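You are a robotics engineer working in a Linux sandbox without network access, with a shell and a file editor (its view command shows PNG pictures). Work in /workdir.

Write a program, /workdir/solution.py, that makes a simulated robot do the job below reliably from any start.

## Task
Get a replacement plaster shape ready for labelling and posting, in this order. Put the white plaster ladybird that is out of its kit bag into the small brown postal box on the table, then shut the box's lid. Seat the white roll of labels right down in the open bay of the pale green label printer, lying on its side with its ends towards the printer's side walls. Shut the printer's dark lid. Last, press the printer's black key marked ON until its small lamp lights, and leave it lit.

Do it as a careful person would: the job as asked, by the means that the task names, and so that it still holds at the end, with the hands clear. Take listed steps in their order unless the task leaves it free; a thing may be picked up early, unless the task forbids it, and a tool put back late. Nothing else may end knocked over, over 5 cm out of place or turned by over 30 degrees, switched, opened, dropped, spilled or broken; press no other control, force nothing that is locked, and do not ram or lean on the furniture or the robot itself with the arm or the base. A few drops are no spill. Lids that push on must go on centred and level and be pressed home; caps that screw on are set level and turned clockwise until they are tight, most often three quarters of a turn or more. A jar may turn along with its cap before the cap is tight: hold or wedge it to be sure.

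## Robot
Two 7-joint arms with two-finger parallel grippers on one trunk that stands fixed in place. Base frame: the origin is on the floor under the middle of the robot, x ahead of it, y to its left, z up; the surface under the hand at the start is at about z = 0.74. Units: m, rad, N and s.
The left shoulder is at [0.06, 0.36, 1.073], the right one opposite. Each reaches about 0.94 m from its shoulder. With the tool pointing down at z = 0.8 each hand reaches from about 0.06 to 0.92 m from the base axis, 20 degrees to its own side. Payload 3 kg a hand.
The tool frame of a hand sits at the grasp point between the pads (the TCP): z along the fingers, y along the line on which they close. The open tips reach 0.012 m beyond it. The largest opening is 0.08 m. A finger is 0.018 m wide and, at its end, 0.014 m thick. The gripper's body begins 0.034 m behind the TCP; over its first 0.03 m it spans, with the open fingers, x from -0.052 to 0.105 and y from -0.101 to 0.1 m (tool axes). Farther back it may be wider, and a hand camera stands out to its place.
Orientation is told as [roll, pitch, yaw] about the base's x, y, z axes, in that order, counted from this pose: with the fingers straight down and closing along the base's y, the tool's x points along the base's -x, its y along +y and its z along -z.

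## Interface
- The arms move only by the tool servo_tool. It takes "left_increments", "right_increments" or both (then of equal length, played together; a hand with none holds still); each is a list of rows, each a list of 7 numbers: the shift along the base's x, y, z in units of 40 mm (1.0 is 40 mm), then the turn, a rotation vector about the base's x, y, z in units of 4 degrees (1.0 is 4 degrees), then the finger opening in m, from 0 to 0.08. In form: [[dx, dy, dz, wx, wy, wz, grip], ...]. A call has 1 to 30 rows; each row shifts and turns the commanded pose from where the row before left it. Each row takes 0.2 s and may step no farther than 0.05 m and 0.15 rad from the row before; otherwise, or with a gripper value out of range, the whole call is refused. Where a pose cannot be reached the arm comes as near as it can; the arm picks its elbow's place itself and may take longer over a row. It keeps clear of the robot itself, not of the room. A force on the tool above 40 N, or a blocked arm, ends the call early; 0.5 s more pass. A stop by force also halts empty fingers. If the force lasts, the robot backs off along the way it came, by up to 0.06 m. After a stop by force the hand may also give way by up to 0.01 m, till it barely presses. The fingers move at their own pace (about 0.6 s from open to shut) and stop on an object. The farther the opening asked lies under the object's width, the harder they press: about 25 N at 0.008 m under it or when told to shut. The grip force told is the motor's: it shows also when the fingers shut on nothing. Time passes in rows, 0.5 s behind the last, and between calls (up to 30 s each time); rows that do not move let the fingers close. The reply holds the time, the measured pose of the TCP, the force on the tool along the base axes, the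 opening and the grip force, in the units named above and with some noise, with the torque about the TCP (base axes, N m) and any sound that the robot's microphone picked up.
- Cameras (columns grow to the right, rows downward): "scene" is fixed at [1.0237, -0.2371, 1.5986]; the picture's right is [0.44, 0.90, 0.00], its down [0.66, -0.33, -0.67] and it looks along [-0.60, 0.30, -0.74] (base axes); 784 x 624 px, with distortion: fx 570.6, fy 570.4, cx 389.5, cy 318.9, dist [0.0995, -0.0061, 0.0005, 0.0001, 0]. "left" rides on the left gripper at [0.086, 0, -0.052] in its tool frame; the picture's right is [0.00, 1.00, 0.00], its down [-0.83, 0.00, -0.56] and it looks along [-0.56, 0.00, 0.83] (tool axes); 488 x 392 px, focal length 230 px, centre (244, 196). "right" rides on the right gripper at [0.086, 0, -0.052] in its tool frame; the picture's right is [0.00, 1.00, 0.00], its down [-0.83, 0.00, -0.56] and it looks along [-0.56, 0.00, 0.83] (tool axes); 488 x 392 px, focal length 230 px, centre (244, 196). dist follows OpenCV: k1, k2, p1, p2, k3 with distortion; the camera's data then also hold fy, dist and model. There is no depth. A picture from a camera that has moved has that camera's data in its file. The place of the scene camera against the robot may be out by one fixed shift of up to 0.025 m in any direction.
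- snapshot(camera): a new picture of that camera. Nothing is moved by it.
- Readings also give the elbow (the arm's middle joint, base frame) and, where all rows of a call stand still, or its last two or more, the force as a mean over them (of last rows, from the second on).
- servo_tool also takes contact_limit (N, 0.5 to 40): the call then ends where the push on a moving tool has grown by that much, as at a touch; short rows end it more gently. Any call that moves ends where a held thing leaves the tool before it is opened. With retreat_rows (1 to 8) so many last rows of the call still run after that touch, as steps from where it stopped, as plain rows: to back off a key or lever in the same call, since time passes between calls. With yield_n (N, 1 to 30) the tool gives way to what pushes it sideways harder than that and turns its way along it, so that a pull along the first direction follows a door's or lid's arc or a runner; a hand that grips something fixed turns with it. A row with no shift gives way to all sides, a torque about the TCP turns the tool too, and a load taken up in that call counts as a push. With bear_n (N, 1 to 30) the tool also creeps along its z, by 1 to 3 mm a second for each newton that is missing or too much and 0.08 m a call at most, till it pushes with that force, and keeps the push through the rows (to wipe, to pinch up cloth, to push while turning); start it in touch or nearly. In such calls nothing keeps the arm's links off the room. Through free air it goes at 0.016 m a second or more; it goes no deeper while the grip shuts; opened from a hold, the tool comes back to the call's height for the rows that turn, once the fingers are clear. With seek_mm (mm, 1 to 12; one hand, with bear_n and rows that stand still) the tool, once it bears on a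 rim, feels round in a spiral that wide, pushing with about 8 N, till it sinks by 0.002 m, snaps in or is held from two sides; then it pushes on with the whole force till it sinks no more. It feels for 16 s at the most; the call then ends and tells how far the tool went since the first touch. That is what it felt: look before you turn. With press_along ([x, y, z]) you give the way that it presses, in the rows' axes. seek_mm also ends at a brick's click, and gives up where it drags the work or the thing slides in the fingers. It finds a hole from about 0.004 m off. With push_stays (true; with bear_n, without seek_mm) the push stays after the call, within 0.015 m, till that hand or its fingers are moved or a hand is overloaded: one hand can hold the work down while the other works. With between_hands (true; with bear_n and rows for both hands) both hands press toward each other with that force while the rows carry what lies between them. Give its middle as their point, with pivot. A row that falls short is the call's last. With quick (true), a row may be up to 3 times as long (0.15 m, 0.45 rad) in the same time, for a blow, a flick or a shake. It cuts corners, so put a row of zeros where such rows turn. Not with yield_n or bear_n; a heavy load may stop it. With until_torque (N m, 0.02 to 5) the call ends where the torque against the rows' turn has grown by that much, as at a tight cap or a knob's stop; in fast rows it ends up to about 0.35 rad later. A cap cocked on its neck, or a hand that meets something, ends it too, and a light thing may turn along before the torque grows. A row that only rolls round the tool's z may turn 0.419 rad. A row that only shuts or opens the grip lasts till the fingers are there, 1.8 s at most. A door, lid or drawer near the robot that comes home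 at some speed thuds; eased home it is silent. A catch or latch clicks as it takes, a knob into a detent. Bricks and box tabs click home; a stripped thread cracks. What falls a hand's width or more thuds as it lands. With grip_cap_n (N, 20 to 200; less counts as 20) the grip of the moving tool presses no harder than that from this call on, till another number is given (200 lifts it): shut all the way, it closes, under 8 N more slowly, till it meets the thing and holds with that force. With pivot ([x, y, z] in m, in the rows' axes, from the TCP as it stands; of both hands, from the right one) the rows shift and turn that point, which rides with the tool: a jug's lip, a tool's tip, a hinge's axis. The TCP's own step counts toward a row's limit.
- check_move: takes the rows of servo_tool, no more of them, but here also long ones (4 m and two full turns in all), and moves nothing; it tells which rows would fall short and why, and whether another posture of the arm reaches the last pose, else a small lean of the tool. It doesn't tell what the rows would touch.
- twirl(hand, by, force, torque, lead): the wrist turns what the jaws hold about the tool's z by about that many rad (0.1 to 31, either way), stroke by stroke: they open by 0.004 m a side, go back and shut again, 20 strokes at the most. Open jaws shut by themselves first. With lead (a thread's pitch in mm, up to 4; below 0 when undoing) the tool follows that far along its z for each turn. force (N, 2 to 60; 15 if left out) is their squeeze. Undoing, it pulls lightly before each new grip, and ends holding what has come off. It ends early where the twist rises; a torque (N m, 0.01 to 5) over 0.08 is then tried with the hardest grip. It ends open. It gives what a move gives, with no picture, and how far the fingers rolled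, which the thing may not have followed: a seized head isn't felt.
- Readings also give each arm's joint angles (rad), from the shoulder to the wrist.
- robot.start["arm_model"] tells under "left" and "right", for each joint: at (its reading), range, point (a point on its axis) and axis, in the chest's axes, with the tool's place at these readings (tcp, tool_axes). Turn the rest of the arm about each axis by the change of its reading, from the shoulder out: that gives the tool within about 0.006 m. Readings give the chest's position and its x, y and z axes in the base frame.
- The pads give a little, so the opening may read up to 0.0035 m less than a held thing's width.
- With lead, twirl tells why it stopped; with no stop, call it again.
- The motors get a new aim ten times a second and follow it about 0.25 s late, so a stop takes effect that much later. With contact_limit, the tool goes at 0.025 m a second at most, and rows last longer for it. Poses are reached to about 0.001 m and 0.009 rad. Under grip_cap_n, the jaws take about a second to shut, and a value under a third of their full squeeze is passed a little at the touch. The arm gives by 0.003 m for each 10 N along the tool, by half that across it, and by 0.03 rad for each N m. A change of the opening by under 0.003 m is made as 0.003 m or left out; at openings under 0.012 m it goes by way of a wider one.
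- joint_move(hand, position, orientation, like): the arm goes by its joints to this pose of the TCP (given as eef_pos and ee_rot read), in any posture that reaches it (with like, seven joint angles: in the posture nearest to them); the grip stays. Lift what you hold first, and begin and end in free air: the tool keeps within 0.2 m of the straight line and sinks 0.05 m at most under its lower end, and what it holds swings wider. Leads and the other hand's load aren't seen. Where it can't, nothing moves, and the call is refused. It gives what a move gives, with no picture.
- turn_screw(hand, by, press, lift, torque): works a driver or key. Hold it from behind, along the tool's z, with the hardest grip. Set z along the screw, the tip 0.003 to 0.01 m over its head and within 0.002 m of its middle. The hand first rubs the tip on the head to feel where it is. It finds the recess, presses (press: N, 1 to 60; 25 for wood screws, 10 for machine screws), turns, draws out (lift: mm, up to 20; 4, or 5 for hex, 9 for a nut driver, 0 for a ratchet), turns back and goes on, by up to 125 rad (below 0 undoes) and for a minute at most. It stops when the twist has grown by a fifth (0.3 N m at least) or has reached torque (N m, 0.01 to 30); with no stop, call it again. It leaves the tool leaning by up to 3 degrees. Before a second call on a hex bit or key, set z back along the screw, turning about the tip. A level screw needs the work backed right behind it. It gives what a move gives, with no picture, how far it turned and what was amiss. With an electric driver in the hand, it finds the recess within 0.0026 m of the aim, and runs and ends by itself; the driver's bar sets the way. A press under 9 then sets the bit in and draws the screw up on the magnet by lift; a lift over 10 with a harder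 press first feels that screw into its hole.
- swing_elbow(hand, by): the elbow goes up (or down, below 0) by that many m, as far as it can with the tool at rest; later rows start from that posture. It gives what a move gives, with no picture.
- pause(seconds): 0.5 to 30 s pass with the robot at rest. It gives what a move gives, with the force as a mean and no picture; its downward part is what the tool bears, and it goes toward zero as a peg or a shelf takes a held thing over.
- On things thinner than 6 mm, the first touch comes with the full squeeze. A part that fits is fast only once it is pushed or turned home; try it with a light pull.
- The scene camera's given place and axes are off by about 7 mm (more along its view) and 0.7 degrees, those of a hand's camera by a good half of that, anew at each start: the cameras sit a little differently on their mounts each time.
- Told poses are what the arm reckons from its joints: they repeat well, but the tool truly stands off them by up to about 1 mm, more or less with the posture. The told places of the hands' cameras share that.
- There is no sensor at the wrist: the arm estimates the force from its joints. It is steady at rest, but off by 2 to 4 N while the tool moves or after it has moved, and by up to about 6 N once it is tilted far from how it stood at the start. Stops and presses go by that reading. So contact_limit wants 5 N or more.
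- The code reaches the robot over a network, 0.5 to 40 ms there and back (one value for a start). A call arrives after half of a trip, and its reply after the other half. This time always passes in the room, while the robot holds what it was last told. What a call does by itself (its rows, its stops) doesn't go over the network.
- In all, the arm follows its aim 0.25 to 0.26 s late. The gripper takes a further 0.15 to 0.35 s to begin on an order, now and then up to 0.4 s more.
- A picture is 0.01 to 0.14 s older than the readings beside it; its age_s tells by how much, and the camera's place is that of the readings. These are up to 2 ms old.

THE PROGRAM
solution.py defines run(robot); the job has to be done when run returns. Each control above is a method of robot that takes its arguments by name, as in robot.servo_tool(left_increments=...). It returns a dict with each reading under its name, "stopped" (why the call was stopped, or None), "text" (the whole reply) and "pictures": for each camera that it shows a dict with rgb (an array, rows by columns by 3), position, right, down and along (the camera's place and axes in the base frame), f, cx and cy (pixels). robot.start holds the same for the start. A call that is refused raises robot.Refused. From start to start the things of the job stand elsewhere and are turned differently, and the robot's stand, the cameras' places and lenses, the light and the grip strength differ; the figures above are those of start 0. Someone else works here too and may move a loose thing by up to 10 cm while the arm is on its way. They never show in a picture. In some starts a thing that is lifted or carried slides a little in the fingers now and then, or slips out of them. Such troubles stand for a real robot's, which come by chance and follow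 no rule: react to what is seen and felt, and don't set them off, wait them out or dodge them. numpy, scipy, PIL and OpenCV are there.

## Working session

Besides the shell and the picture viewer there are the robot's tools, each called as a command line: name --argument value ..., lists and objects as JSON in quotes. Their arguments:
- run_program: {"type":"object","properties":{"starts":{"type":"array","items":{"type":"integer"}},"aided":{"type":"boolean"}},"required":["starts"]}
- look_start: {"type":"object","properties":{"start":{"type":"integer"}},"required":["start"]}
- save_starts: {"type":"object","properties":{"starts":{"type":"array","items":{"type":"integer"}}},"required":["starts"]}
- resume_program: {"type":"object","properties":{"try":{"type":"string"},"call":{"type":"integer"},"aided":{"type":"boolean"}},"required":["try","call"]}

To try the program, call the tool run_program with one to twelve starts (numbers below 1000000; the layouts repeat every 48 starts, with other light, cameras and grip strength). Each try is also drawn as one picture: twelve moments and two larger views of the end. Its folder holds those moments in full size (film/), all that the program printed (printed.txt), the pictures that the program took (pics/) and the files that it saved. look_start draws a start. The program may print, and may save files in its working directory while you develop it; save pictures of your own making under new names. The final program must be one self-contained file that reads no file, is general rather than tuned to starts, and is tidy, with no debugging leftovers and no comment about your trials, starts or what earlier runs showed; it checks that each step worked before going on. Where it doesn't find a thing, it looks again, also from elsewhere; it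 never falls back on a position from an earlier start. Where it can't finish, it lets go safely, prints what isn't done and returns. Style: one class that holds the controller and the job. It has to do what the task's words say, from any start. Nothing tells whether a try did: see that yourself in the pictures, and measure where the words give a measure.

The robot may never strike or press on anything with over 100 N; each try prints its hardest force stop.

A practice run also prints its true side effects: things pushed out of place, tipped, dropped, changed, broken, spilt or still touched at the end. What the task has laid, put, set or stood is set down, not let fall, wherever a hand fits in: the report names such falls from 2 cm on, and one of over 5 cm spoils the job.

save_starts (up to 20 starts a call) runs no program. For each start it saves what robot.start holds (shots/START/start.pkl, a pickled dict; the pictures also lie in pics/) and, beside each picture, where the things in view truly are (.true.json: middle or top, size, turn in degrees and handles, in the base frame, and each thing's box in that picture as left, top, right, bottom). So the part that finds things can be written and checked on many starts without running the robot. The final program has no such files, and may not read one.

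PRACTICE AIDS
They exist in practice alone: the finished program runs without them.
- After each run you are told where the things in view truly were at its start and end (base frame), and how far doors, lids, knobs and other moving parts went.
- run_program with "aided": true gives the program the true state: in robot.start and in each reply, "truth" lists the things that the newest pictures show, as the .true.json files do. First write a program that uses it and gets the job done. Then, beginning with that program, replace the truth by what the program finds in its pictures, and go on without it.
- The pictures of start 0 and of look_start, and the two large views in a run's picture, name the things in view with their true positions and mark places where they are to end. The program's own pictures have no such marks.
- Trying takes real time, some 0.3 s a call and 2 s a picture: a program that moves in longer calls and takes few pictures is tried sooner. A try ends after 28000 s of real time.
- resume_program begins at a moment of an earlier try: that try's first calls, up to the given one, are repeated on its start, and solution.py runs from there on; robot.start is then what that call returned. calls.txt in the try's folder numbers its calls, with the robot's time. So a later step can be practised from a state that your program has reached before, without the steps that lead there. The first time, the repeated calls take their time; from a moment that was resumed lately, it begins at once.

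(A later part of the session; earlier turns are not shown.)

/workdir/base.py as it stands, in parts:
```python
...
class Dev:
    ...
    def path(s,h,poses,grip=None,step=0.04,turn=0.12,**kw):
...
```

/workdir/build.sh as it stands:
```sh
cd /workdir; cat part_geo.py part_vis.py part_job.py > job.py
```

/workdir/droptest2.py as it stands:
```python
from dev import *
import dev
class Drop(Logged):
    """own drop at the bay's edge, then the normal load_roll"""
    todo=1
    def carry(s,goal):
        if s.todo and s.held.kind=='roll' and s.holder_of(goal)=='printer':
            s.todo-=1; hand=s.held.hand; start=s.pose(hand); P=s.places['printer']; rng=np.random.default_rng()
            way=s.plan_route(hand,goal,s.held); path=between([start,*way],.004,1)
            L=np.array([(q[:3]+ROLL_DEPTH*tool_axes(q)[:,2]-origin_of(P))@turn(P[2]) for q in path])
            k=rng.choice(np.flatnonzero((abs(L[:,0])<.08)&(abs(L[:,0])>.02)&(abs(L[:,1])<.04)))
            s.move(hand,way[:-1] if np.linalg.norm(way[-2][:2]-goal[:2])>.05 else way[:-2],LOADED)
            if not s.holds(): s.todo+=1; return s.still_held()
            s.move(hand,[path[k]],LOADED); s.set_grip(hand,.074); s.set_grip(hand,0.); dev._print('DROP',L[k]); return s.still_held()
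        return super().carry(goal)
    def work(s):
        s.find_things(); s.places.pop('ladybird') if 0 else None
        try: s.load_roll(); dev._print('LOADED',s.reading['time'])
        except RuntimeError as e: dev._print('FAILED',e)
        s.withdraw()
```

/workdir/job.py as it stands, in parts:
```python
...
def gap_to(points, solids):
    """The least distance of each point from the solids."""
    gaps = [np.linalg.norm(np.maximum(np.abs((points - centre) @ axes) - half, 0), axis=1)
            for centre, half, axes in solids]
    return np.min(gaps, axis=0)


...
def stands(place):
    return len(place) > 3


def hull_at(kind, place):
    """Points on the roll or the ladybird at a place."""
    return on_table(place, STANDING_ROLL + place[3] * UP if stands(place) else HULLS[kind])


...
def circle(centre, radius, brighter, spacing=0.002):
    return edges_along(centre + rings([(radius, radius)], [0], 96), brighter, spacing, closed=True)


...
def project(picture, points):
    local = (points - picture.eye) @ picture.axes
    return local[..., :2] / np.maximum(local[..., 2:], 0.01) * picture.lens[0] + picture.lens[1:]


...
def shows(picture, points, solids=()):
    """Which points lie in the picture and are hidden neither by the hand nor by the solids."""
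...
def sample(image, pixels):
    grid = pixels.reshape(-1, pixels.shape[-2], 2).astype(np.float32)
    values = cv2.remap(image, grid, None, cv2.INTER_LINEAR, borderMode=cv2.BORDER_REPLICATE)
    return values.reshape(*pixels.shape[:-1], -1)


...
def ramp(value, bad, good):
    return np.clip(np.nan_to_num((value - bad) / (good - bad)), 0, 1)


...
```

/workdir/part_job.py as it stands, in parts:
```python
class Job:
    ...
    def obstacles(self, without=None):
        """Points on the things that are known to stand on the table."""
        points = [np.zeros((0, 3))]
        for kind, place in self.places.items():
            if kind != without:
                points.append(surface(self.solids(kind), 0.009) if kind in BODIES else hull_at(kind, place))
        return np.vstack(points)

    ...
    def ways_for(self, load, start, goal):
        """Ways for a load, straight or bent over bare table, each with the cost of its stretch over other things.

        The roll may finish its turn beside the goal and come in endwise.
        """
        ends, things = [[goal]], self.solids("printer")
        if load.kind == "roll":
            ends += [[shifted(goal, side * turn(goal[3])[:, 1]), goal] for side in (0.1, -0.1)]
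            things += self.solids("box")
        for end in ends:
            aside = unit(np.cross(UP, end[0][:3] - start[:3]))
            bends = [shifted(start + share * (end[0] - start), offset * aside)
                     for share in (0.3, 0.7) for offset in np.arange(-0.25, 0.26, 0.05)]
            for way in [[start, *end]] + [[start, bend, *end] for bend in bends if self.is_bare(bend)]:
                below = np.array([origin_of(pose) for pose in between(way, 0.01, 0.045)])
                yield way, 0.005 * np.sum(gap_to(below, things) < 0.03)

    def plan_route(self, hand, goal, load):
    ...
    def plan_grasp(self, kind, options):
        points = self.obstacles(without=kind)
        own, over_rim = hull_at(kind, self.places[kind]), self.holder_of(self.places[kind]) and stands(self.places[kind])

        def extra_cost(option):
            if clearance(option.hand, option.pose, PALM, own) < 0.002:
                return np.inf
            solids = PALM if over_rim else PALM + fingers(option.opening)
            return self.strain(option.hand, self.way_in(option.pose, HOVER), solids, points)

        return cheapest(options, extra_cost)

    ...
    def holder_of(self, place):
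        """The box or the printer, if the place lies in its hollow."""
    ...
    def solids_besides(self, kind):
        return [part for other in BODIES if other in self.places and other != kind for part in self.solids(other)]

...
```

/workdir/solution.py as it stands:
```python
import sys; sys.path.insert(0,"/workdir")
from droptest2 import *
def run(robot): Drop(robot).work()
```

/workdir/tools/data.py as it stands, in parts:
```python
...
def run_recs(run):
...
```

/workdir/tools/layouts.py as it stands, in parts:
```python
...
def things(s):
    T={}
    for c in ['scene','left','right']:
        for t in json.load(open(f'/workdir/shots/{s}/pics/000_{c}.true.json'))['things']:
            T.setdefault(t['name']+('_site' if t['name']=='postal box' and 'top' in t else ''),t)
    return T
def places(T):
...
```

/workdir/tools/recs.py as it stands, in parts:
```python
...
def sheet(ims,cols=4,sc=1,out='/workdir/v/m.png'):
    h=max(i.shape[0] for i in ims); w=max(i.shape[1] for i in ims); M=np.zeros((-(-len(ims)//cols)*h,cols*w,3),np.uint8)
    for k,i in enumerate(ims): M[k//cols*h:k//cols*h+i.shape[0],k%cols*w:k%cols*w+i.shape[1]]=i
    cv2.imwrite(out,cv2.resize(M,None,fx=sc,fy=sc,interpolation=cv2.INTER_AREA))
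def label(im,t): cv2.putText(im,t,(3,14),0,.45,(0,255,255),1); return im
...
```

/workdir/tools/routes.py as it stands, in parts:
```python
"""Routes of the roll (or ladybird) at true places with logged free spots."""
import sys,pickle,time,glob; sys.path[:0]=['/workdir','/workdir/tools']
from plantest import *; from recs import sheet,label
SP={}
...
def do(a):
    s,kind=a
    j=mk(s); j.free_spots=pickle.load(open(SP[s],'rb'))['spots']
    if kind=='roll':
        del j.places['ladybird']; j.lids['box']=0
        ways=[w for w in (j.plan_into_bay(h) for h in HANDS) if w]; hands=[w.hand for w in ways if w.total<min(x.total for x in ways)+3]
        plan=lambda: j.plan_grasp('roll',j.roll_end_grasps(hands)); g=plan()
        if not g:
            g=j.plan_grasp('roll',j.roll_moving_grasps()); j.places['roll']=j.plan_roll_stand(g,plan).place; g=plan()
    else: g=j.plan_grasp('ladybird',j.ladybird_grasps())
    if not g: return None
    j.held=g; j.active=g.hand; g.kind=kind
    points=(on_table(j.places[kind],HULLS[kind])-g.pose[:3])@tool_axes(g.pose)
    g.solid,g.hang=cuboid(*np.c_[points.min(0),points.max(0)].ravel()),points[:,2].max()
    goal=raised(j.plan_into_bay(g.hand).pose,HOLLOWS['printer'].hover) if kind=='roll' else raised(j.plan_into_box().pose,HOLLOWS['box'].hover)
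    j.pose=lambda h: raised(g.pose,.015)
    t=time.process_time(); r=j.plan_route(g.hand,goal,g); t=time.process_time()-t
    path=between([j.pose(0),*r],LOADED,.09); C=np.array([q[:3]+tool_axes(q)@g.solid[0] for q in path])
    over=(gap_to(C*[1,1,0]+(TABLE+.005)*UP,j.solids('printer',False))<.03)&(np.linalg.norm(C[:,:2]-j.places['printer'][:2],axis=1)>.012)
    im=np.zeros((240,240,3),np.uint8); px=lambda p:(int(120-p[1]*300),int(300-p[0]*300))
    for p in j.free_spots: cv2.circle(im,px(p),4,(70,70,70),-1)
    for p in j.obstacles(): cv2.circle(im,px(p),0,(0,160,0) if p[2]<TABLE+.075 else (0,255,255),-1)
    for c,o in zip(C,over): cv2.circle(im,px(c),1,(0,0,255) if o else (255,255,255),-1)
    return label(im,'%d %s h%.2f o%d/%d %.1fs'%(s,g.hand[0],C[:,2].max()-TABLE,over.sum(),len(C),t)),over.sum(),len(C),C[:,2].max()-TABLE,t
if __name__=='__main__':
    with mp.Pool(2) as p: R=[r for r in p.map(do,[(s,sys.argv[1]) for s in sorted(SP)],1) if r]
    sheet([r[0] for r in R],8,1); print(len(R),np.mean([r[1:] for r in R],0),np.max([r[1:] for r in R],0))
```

```bash
cd /workdir; cp good_v1.py solution.py; for s in 1 3 4 12 15; do echo == $s; sed -n '/^DROP/,$p' runs/026_start$s/log.txt | grep -E "^(\.route|touch|\.held)" | awk '{if($1==".held"){printf "%s ",$3}else print}' | cut -c1-260 | head -5; done
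```

```text
== 1
0.0472 .route roll 0.1s [[0.662, 0.126, 0.865], [0.697, 0.158, 0.865], [0.697, 0.158, 0.806]]
0.0472 0.0472 0.0472 touch t109 ['lay_down'] -0.0003 None
0.0644 0.0636 .route roll 0.1s [[0.694, 0.147, 0.843], [0.647, 0.119, 0.883], [0.622, 0.022, 0.883]]
0.0636 0.0636 0.0636 0.0636 touch t143 ['set_into'] 0.0001 None
0.0636 0.0737 
== 3
0.0464 .route roll 0.2s [[0.594, 0.078, 0.957], [0.673, -0.021, 0.957], [0.638, -0.083, 0.957], [0.638, -0.083, 0.812]]
0.0464 0.0464 0.0464 touch t178 ['lay_down'] -0.0035 None
0.0642 0.0631 .route roll 0.0s [[0.655, -0.054, 0.843], [0.638, -0.019, 0.883], [0.61, 0.076, 0.883]]
0.0631 0.0631 0.0631 0.0631 touch t211 ['set_into'] -0.0002 None
0.0631 0.0741 
== 4
0.0460 .route roll 0.2s [[0.625, -0.021, 0.91], [0.515, 0.113, 0.91], [0.515, 0.113, 0.811]]
0.0460 0.0460 0.0460 touch t98 ['lay_down'] -0.0007 None
0.0640 0.0468 .route roll 0.1s [[0.544, 0.057, 0.861], [0.552, 0.104, 0.861], [0.552, 0.104, 0.785]]
0.0468 0.0468 0.0468 touch t130 ['lay_down'] -0.0001 None
0.0676 0.0632 .route roll 0.0s [[0.555, 0.102, 0.842], [0.538, 0.026, 0.883], [0.625, -0.022, 0.883]]
== 12
0.0467 .route roll 0.1s [[0.746, 0.121, 0.85], [0.746, 0.134, 0.85], [0.746, 0.134, 0.805]]
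0.0467 0.0467 0.0467 touch t97 ['lay_down'] 0.0008 None
0.0638 0.0635 .route roll 0.1s [[0.752, 0.126, 0.857], [0.727, 0.079, 0.883], [0.657, 0.008, 0.883]]
0.0635 0.0635 0.0635 0.0635 touch t126 ['set_into'] 0.0003 None
0.0635 0.0745 
== 15
0.0464 .route roll 0.5s [[0.489, 0.054, 1.001], [0.574, -0.164, 1.001], [0.662, 0.023, 1.001], [0.662, 0.023, 0.81]]
0.0000 0.0634 .route roll 0.7s [[0.627, -0.068, 0.887], [0.506, -0.024, 0.887], [0.492, 0.075, 0.887], [0.492, 0.075, 0.883]]
0.0631 0.0631 0.0631 0.0631 touch t151 ['set_into'] 0.0000 None
0.0631 0.0741 
```

View /workdir/runs/026_start15/film.png

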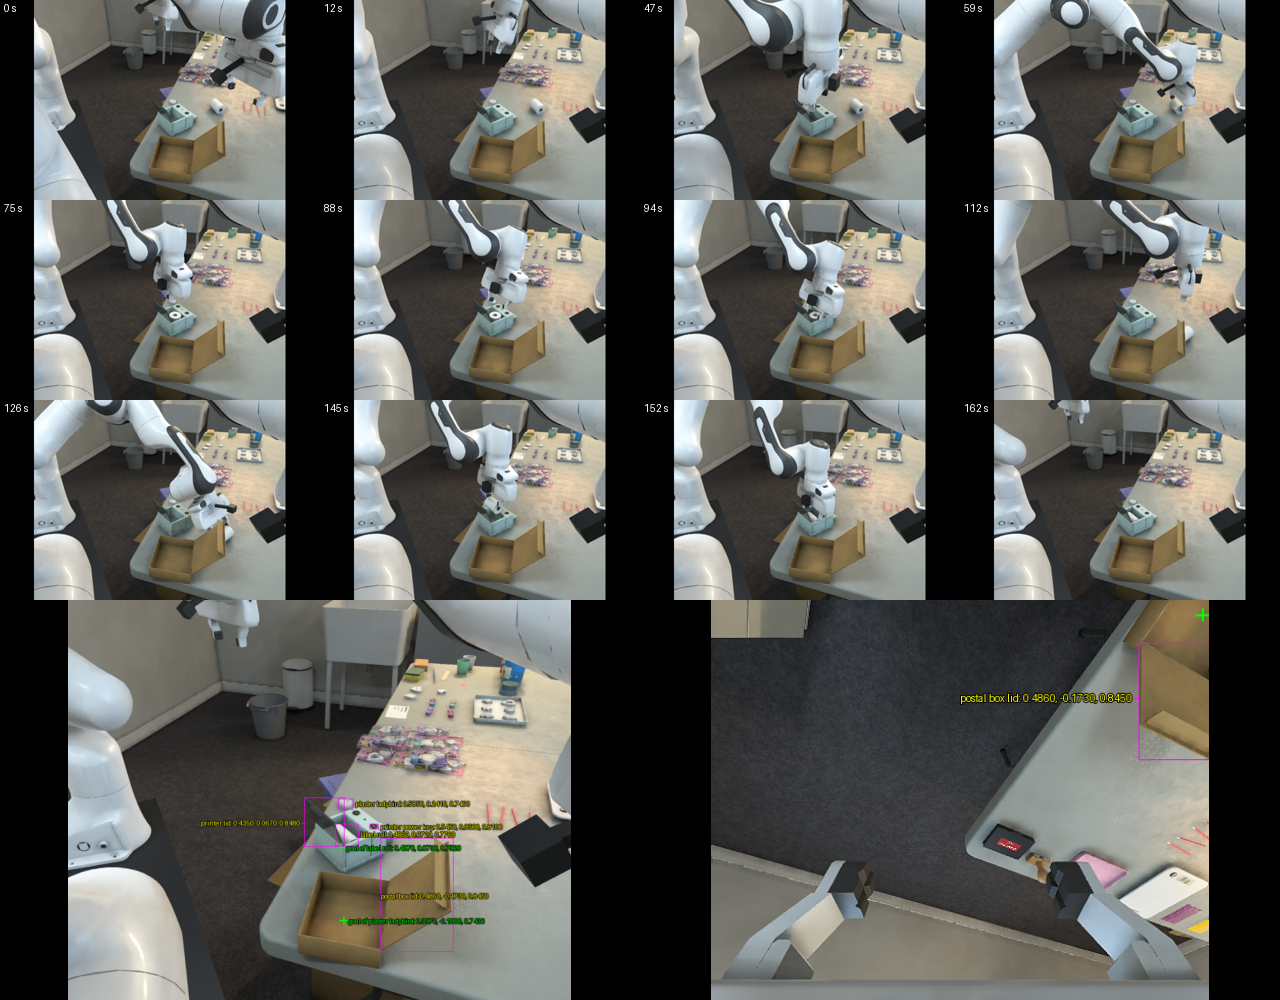

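```bash
cd /workdir; python3 - <<'E'
s=open('tools/routes.py').read()
s=s.replace("    for p in j.free_spots: cv2.circle(im,px(p),4,(70,70,70),-1)\n","""    if os.environ.get('TOP'):
        u,v=np.meshgrid(np.arange(240),np.arange(240)); G=np.dstack([(300-v)/300,(120-u)/300,0*u+TABLE]); R=run_recs(os.path.dirname(SP[s]))[:4]
        for r in [R[1],R[3],R[0],R[2]]:
            sh=shows(r['picture'],G.reshape(-1,3),j.solids_besides(None)).reshape(240,240); im[sh]=(sample(r['pic']['rgb'][...,::-1].copy(),project(r['picture'],G))*.6)[sh]
    else:
        for p in j.free_spots: cv2.circle(im,px(p),4,(70,70,70),-1)
    far=np.linalg.norm(C[:,None,:2]-j.free_spots,axis=2).min(1)*~over; far[-1]=0
""").replace("    return label(im,'%d %s h%.2f o%d/%d %.1fs'%(s,g.hand[0],C[:,2].max()-TABLE,over.sum(),len(C),t)),over.sum(),len(C),C[:,2].max()-TABLE,t","    return label(im,'%d %s h%.2f o%d/%d f%.2f'%(s,g.hand[0],C[:,2].max()-TABLE,over.sum(),len(C),far.max())),over.sum(),len(C),C[:,2].max()-TABLE,t,far.max()")
s=s.replace("sheet([r[0] for r in R],8,1);","sheet([r[0] for r in (sorted(R,key=lambda r:-r[-1])[:18] if os.environ.get('TOP') else R)],6 if os.environ.get('TOP') else 8,1);").replace("import sys,pickle","import os,sys,pickle")
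open('tools/routes.py','w').write(s)
E
export OMP_NUM_THREADS=1 OPENBLAS_NUM_THREADS=1; TOP=1 python3 tools/routes.py roll
```

```text
45 [ 4.378 34.111  0.124  0.259  0.098] [10.    57.     0.195  1.195  0.169]
```

View /workdir/v/m.png

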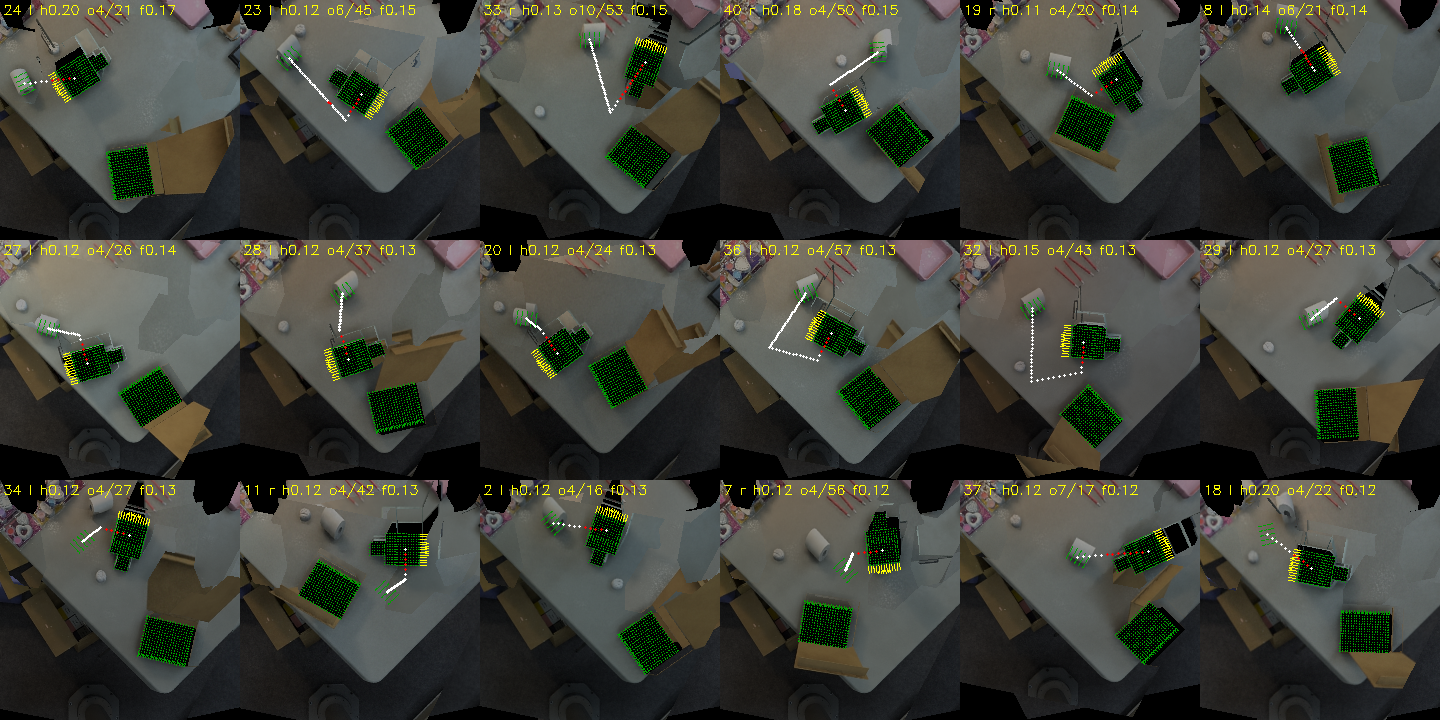

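```bash
cd /workdir; python3 - <<'E'
def sub(f,pairs):
    s=open(f).read()
    for a,b in pairs:
        assert s.count(a)==1,(f,a,s.count(a))
        s=s.replace(a,b)
    open(f,'w').write(s)
sub('part_job.py',[
('''        """Ways for a load, straight or bent over bare table, each with the cost of its stretch over other things.

        The roll may finish its turn beside the goal and come in endwise.
        """
''','''        """Ways for a load, straight or with a bend, each with a cost for passing over things or near the table's edge.

        The roll may finish its turn beside the goal and come in endwise.
        """
        outline = cv2.convexHull(np.vstack([self.free_spots, start[:2], goal[:2]]).astype(np.float32))
'''),
('''                yield way, 0.005 * np.sum(gap_to(below, things) < 0.03)
''','''                inside = np.array([cv2.pointPolygonTest(outline, point[:2].tolist(), True) for point in below])
                yield way, 0.005 * np.sum((gap_to(below, things) < 0.03) + ramp(inside, 0.04, -0.01))
'''),
])
E
sh build.sh; export OMP_NUM_THREADS=1 OPENBLAS_NUM_THREADS=1; sed -i 's/sorted(R,key=lambda r:-r\[-1\])\[:18\]/R/; s/6 if os.environ.get(.TOP.) else 8,1)/9,.85)/' tools/routes.py; python3 tools/routes.py ladybird;  TOP=1 python3 tools/routes.py roll
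```

```text
45 [ 1.622 37.378  0.124  0.274  0.158] [14.    57.     0.195  1.122  0.222]
45 [ 4.867 33.911  0.125  0.275  0.099] [17.    57.     0.195  1.274  0.169]
```

View /workdir/v/m.png

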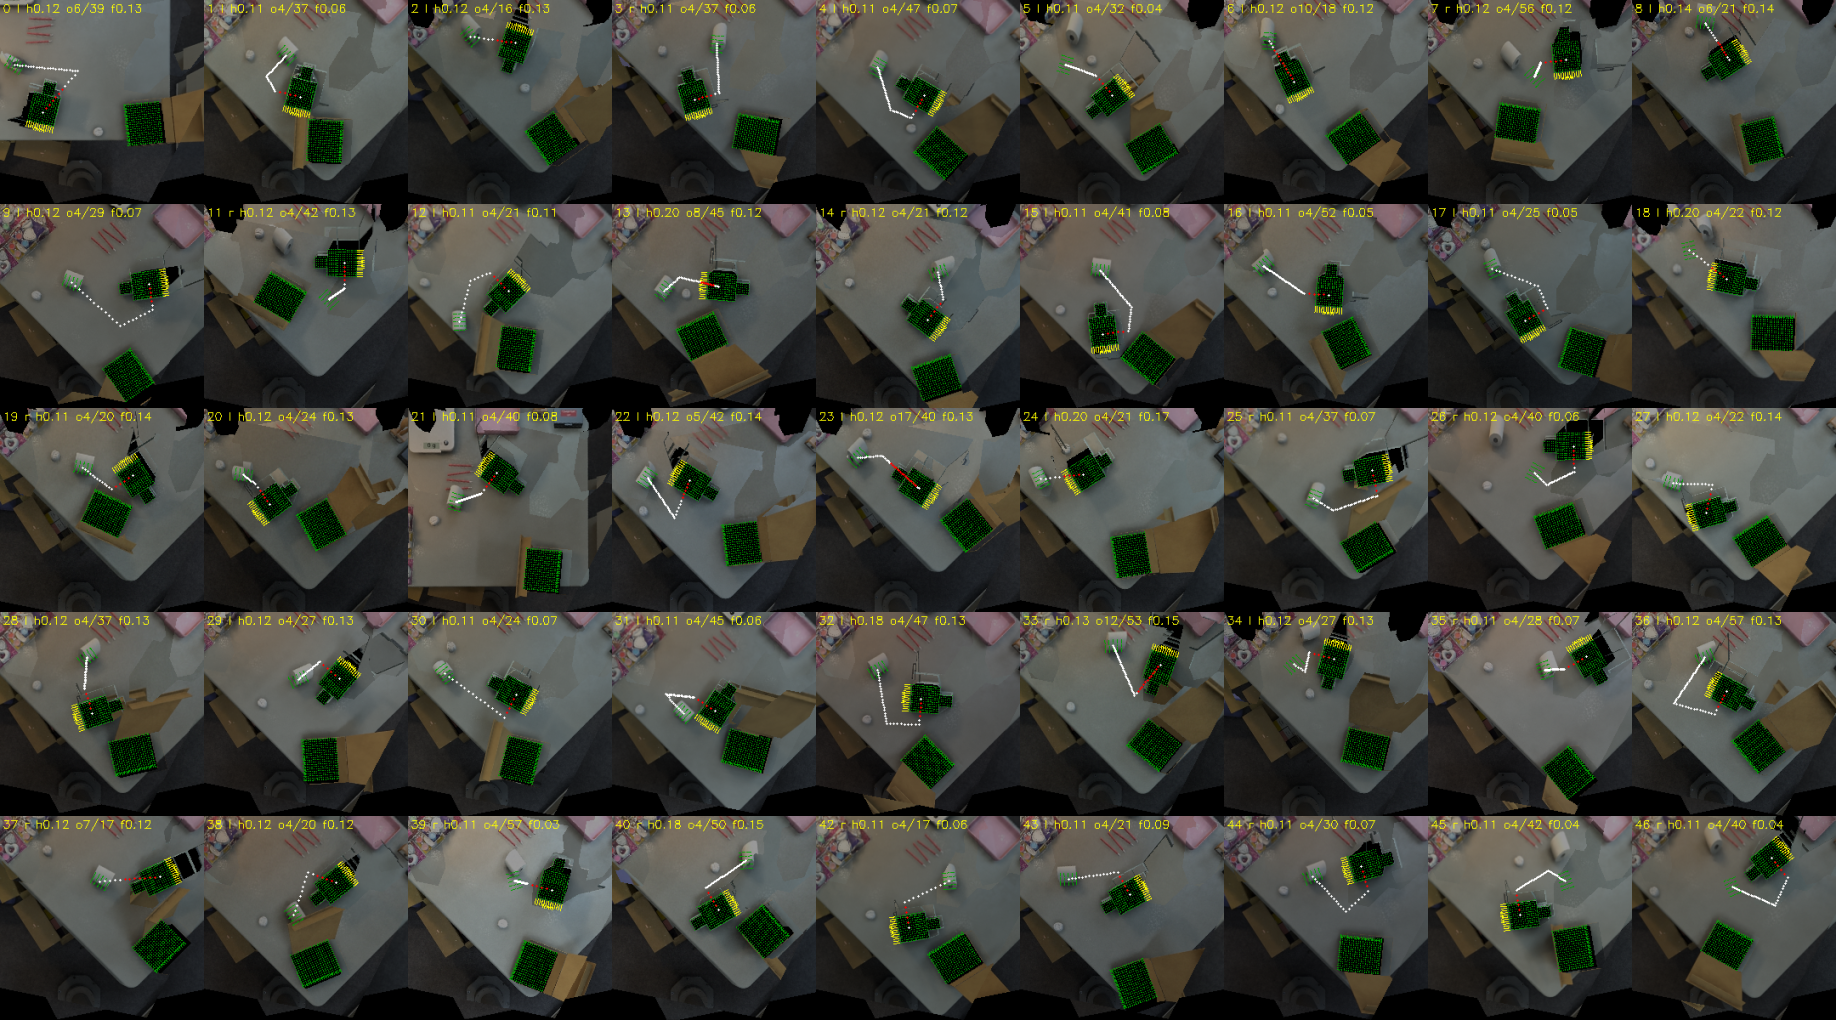

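```bash
cd /workdir; sed -i 's/+ ramp(inside, 0.04, -0.01))/+ ramp(inside, 0.04, -0.06) ** 2)/' part_job.py; sh build.sh; export OMP_NUM_THREADS=1 OPENBLAS_NUM_THREADS=1; python3 tools/routes.py ladybird;  python3 tools/routes.py roll; awk 'length>120{print FILENAME": "FNR}' part_*.py; python3 -m pyflakes job.py 2>&1 | head; cp job.py solution.py
```

```text
45 [ 1.178 36.444  0.121  0.286  0.158] [14.    57.     0.195  1.209  0.222]
45 [ 4.422 34.133  0.124  0.254  0.098] [12.    57.     0.195  1.278  0.169]
part_job.py: 262
python3.13: No module named pyflakes
```

```bash
cd /workdir; python3 - <<'E'
s=open('part_job.py').read()
a='''        points = self.obstacles(without=kind)
        own, over_rim = hull_at(kind, self.places[kind]), self.holder_of(self.places[kind]) and stands(self.places[kind])
'''
assert a in s
s=s.replace(a,'''        place, points = self.places[kind], self.obstacles(without=kind)
        own, over_rim = hull_at(kind, place), stands(place) and self.holder_of(place)
''')
open('part_job.py','w').write(s)
E
sh build.sh; cp job.py solution.py; cp job.py cand_v2.py; awk 'length>120' job.py; python3 -c "import solution"; grep -n "ROLL_HULL" job.py tools/*.py | head -3
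```

```text
(no output)
```

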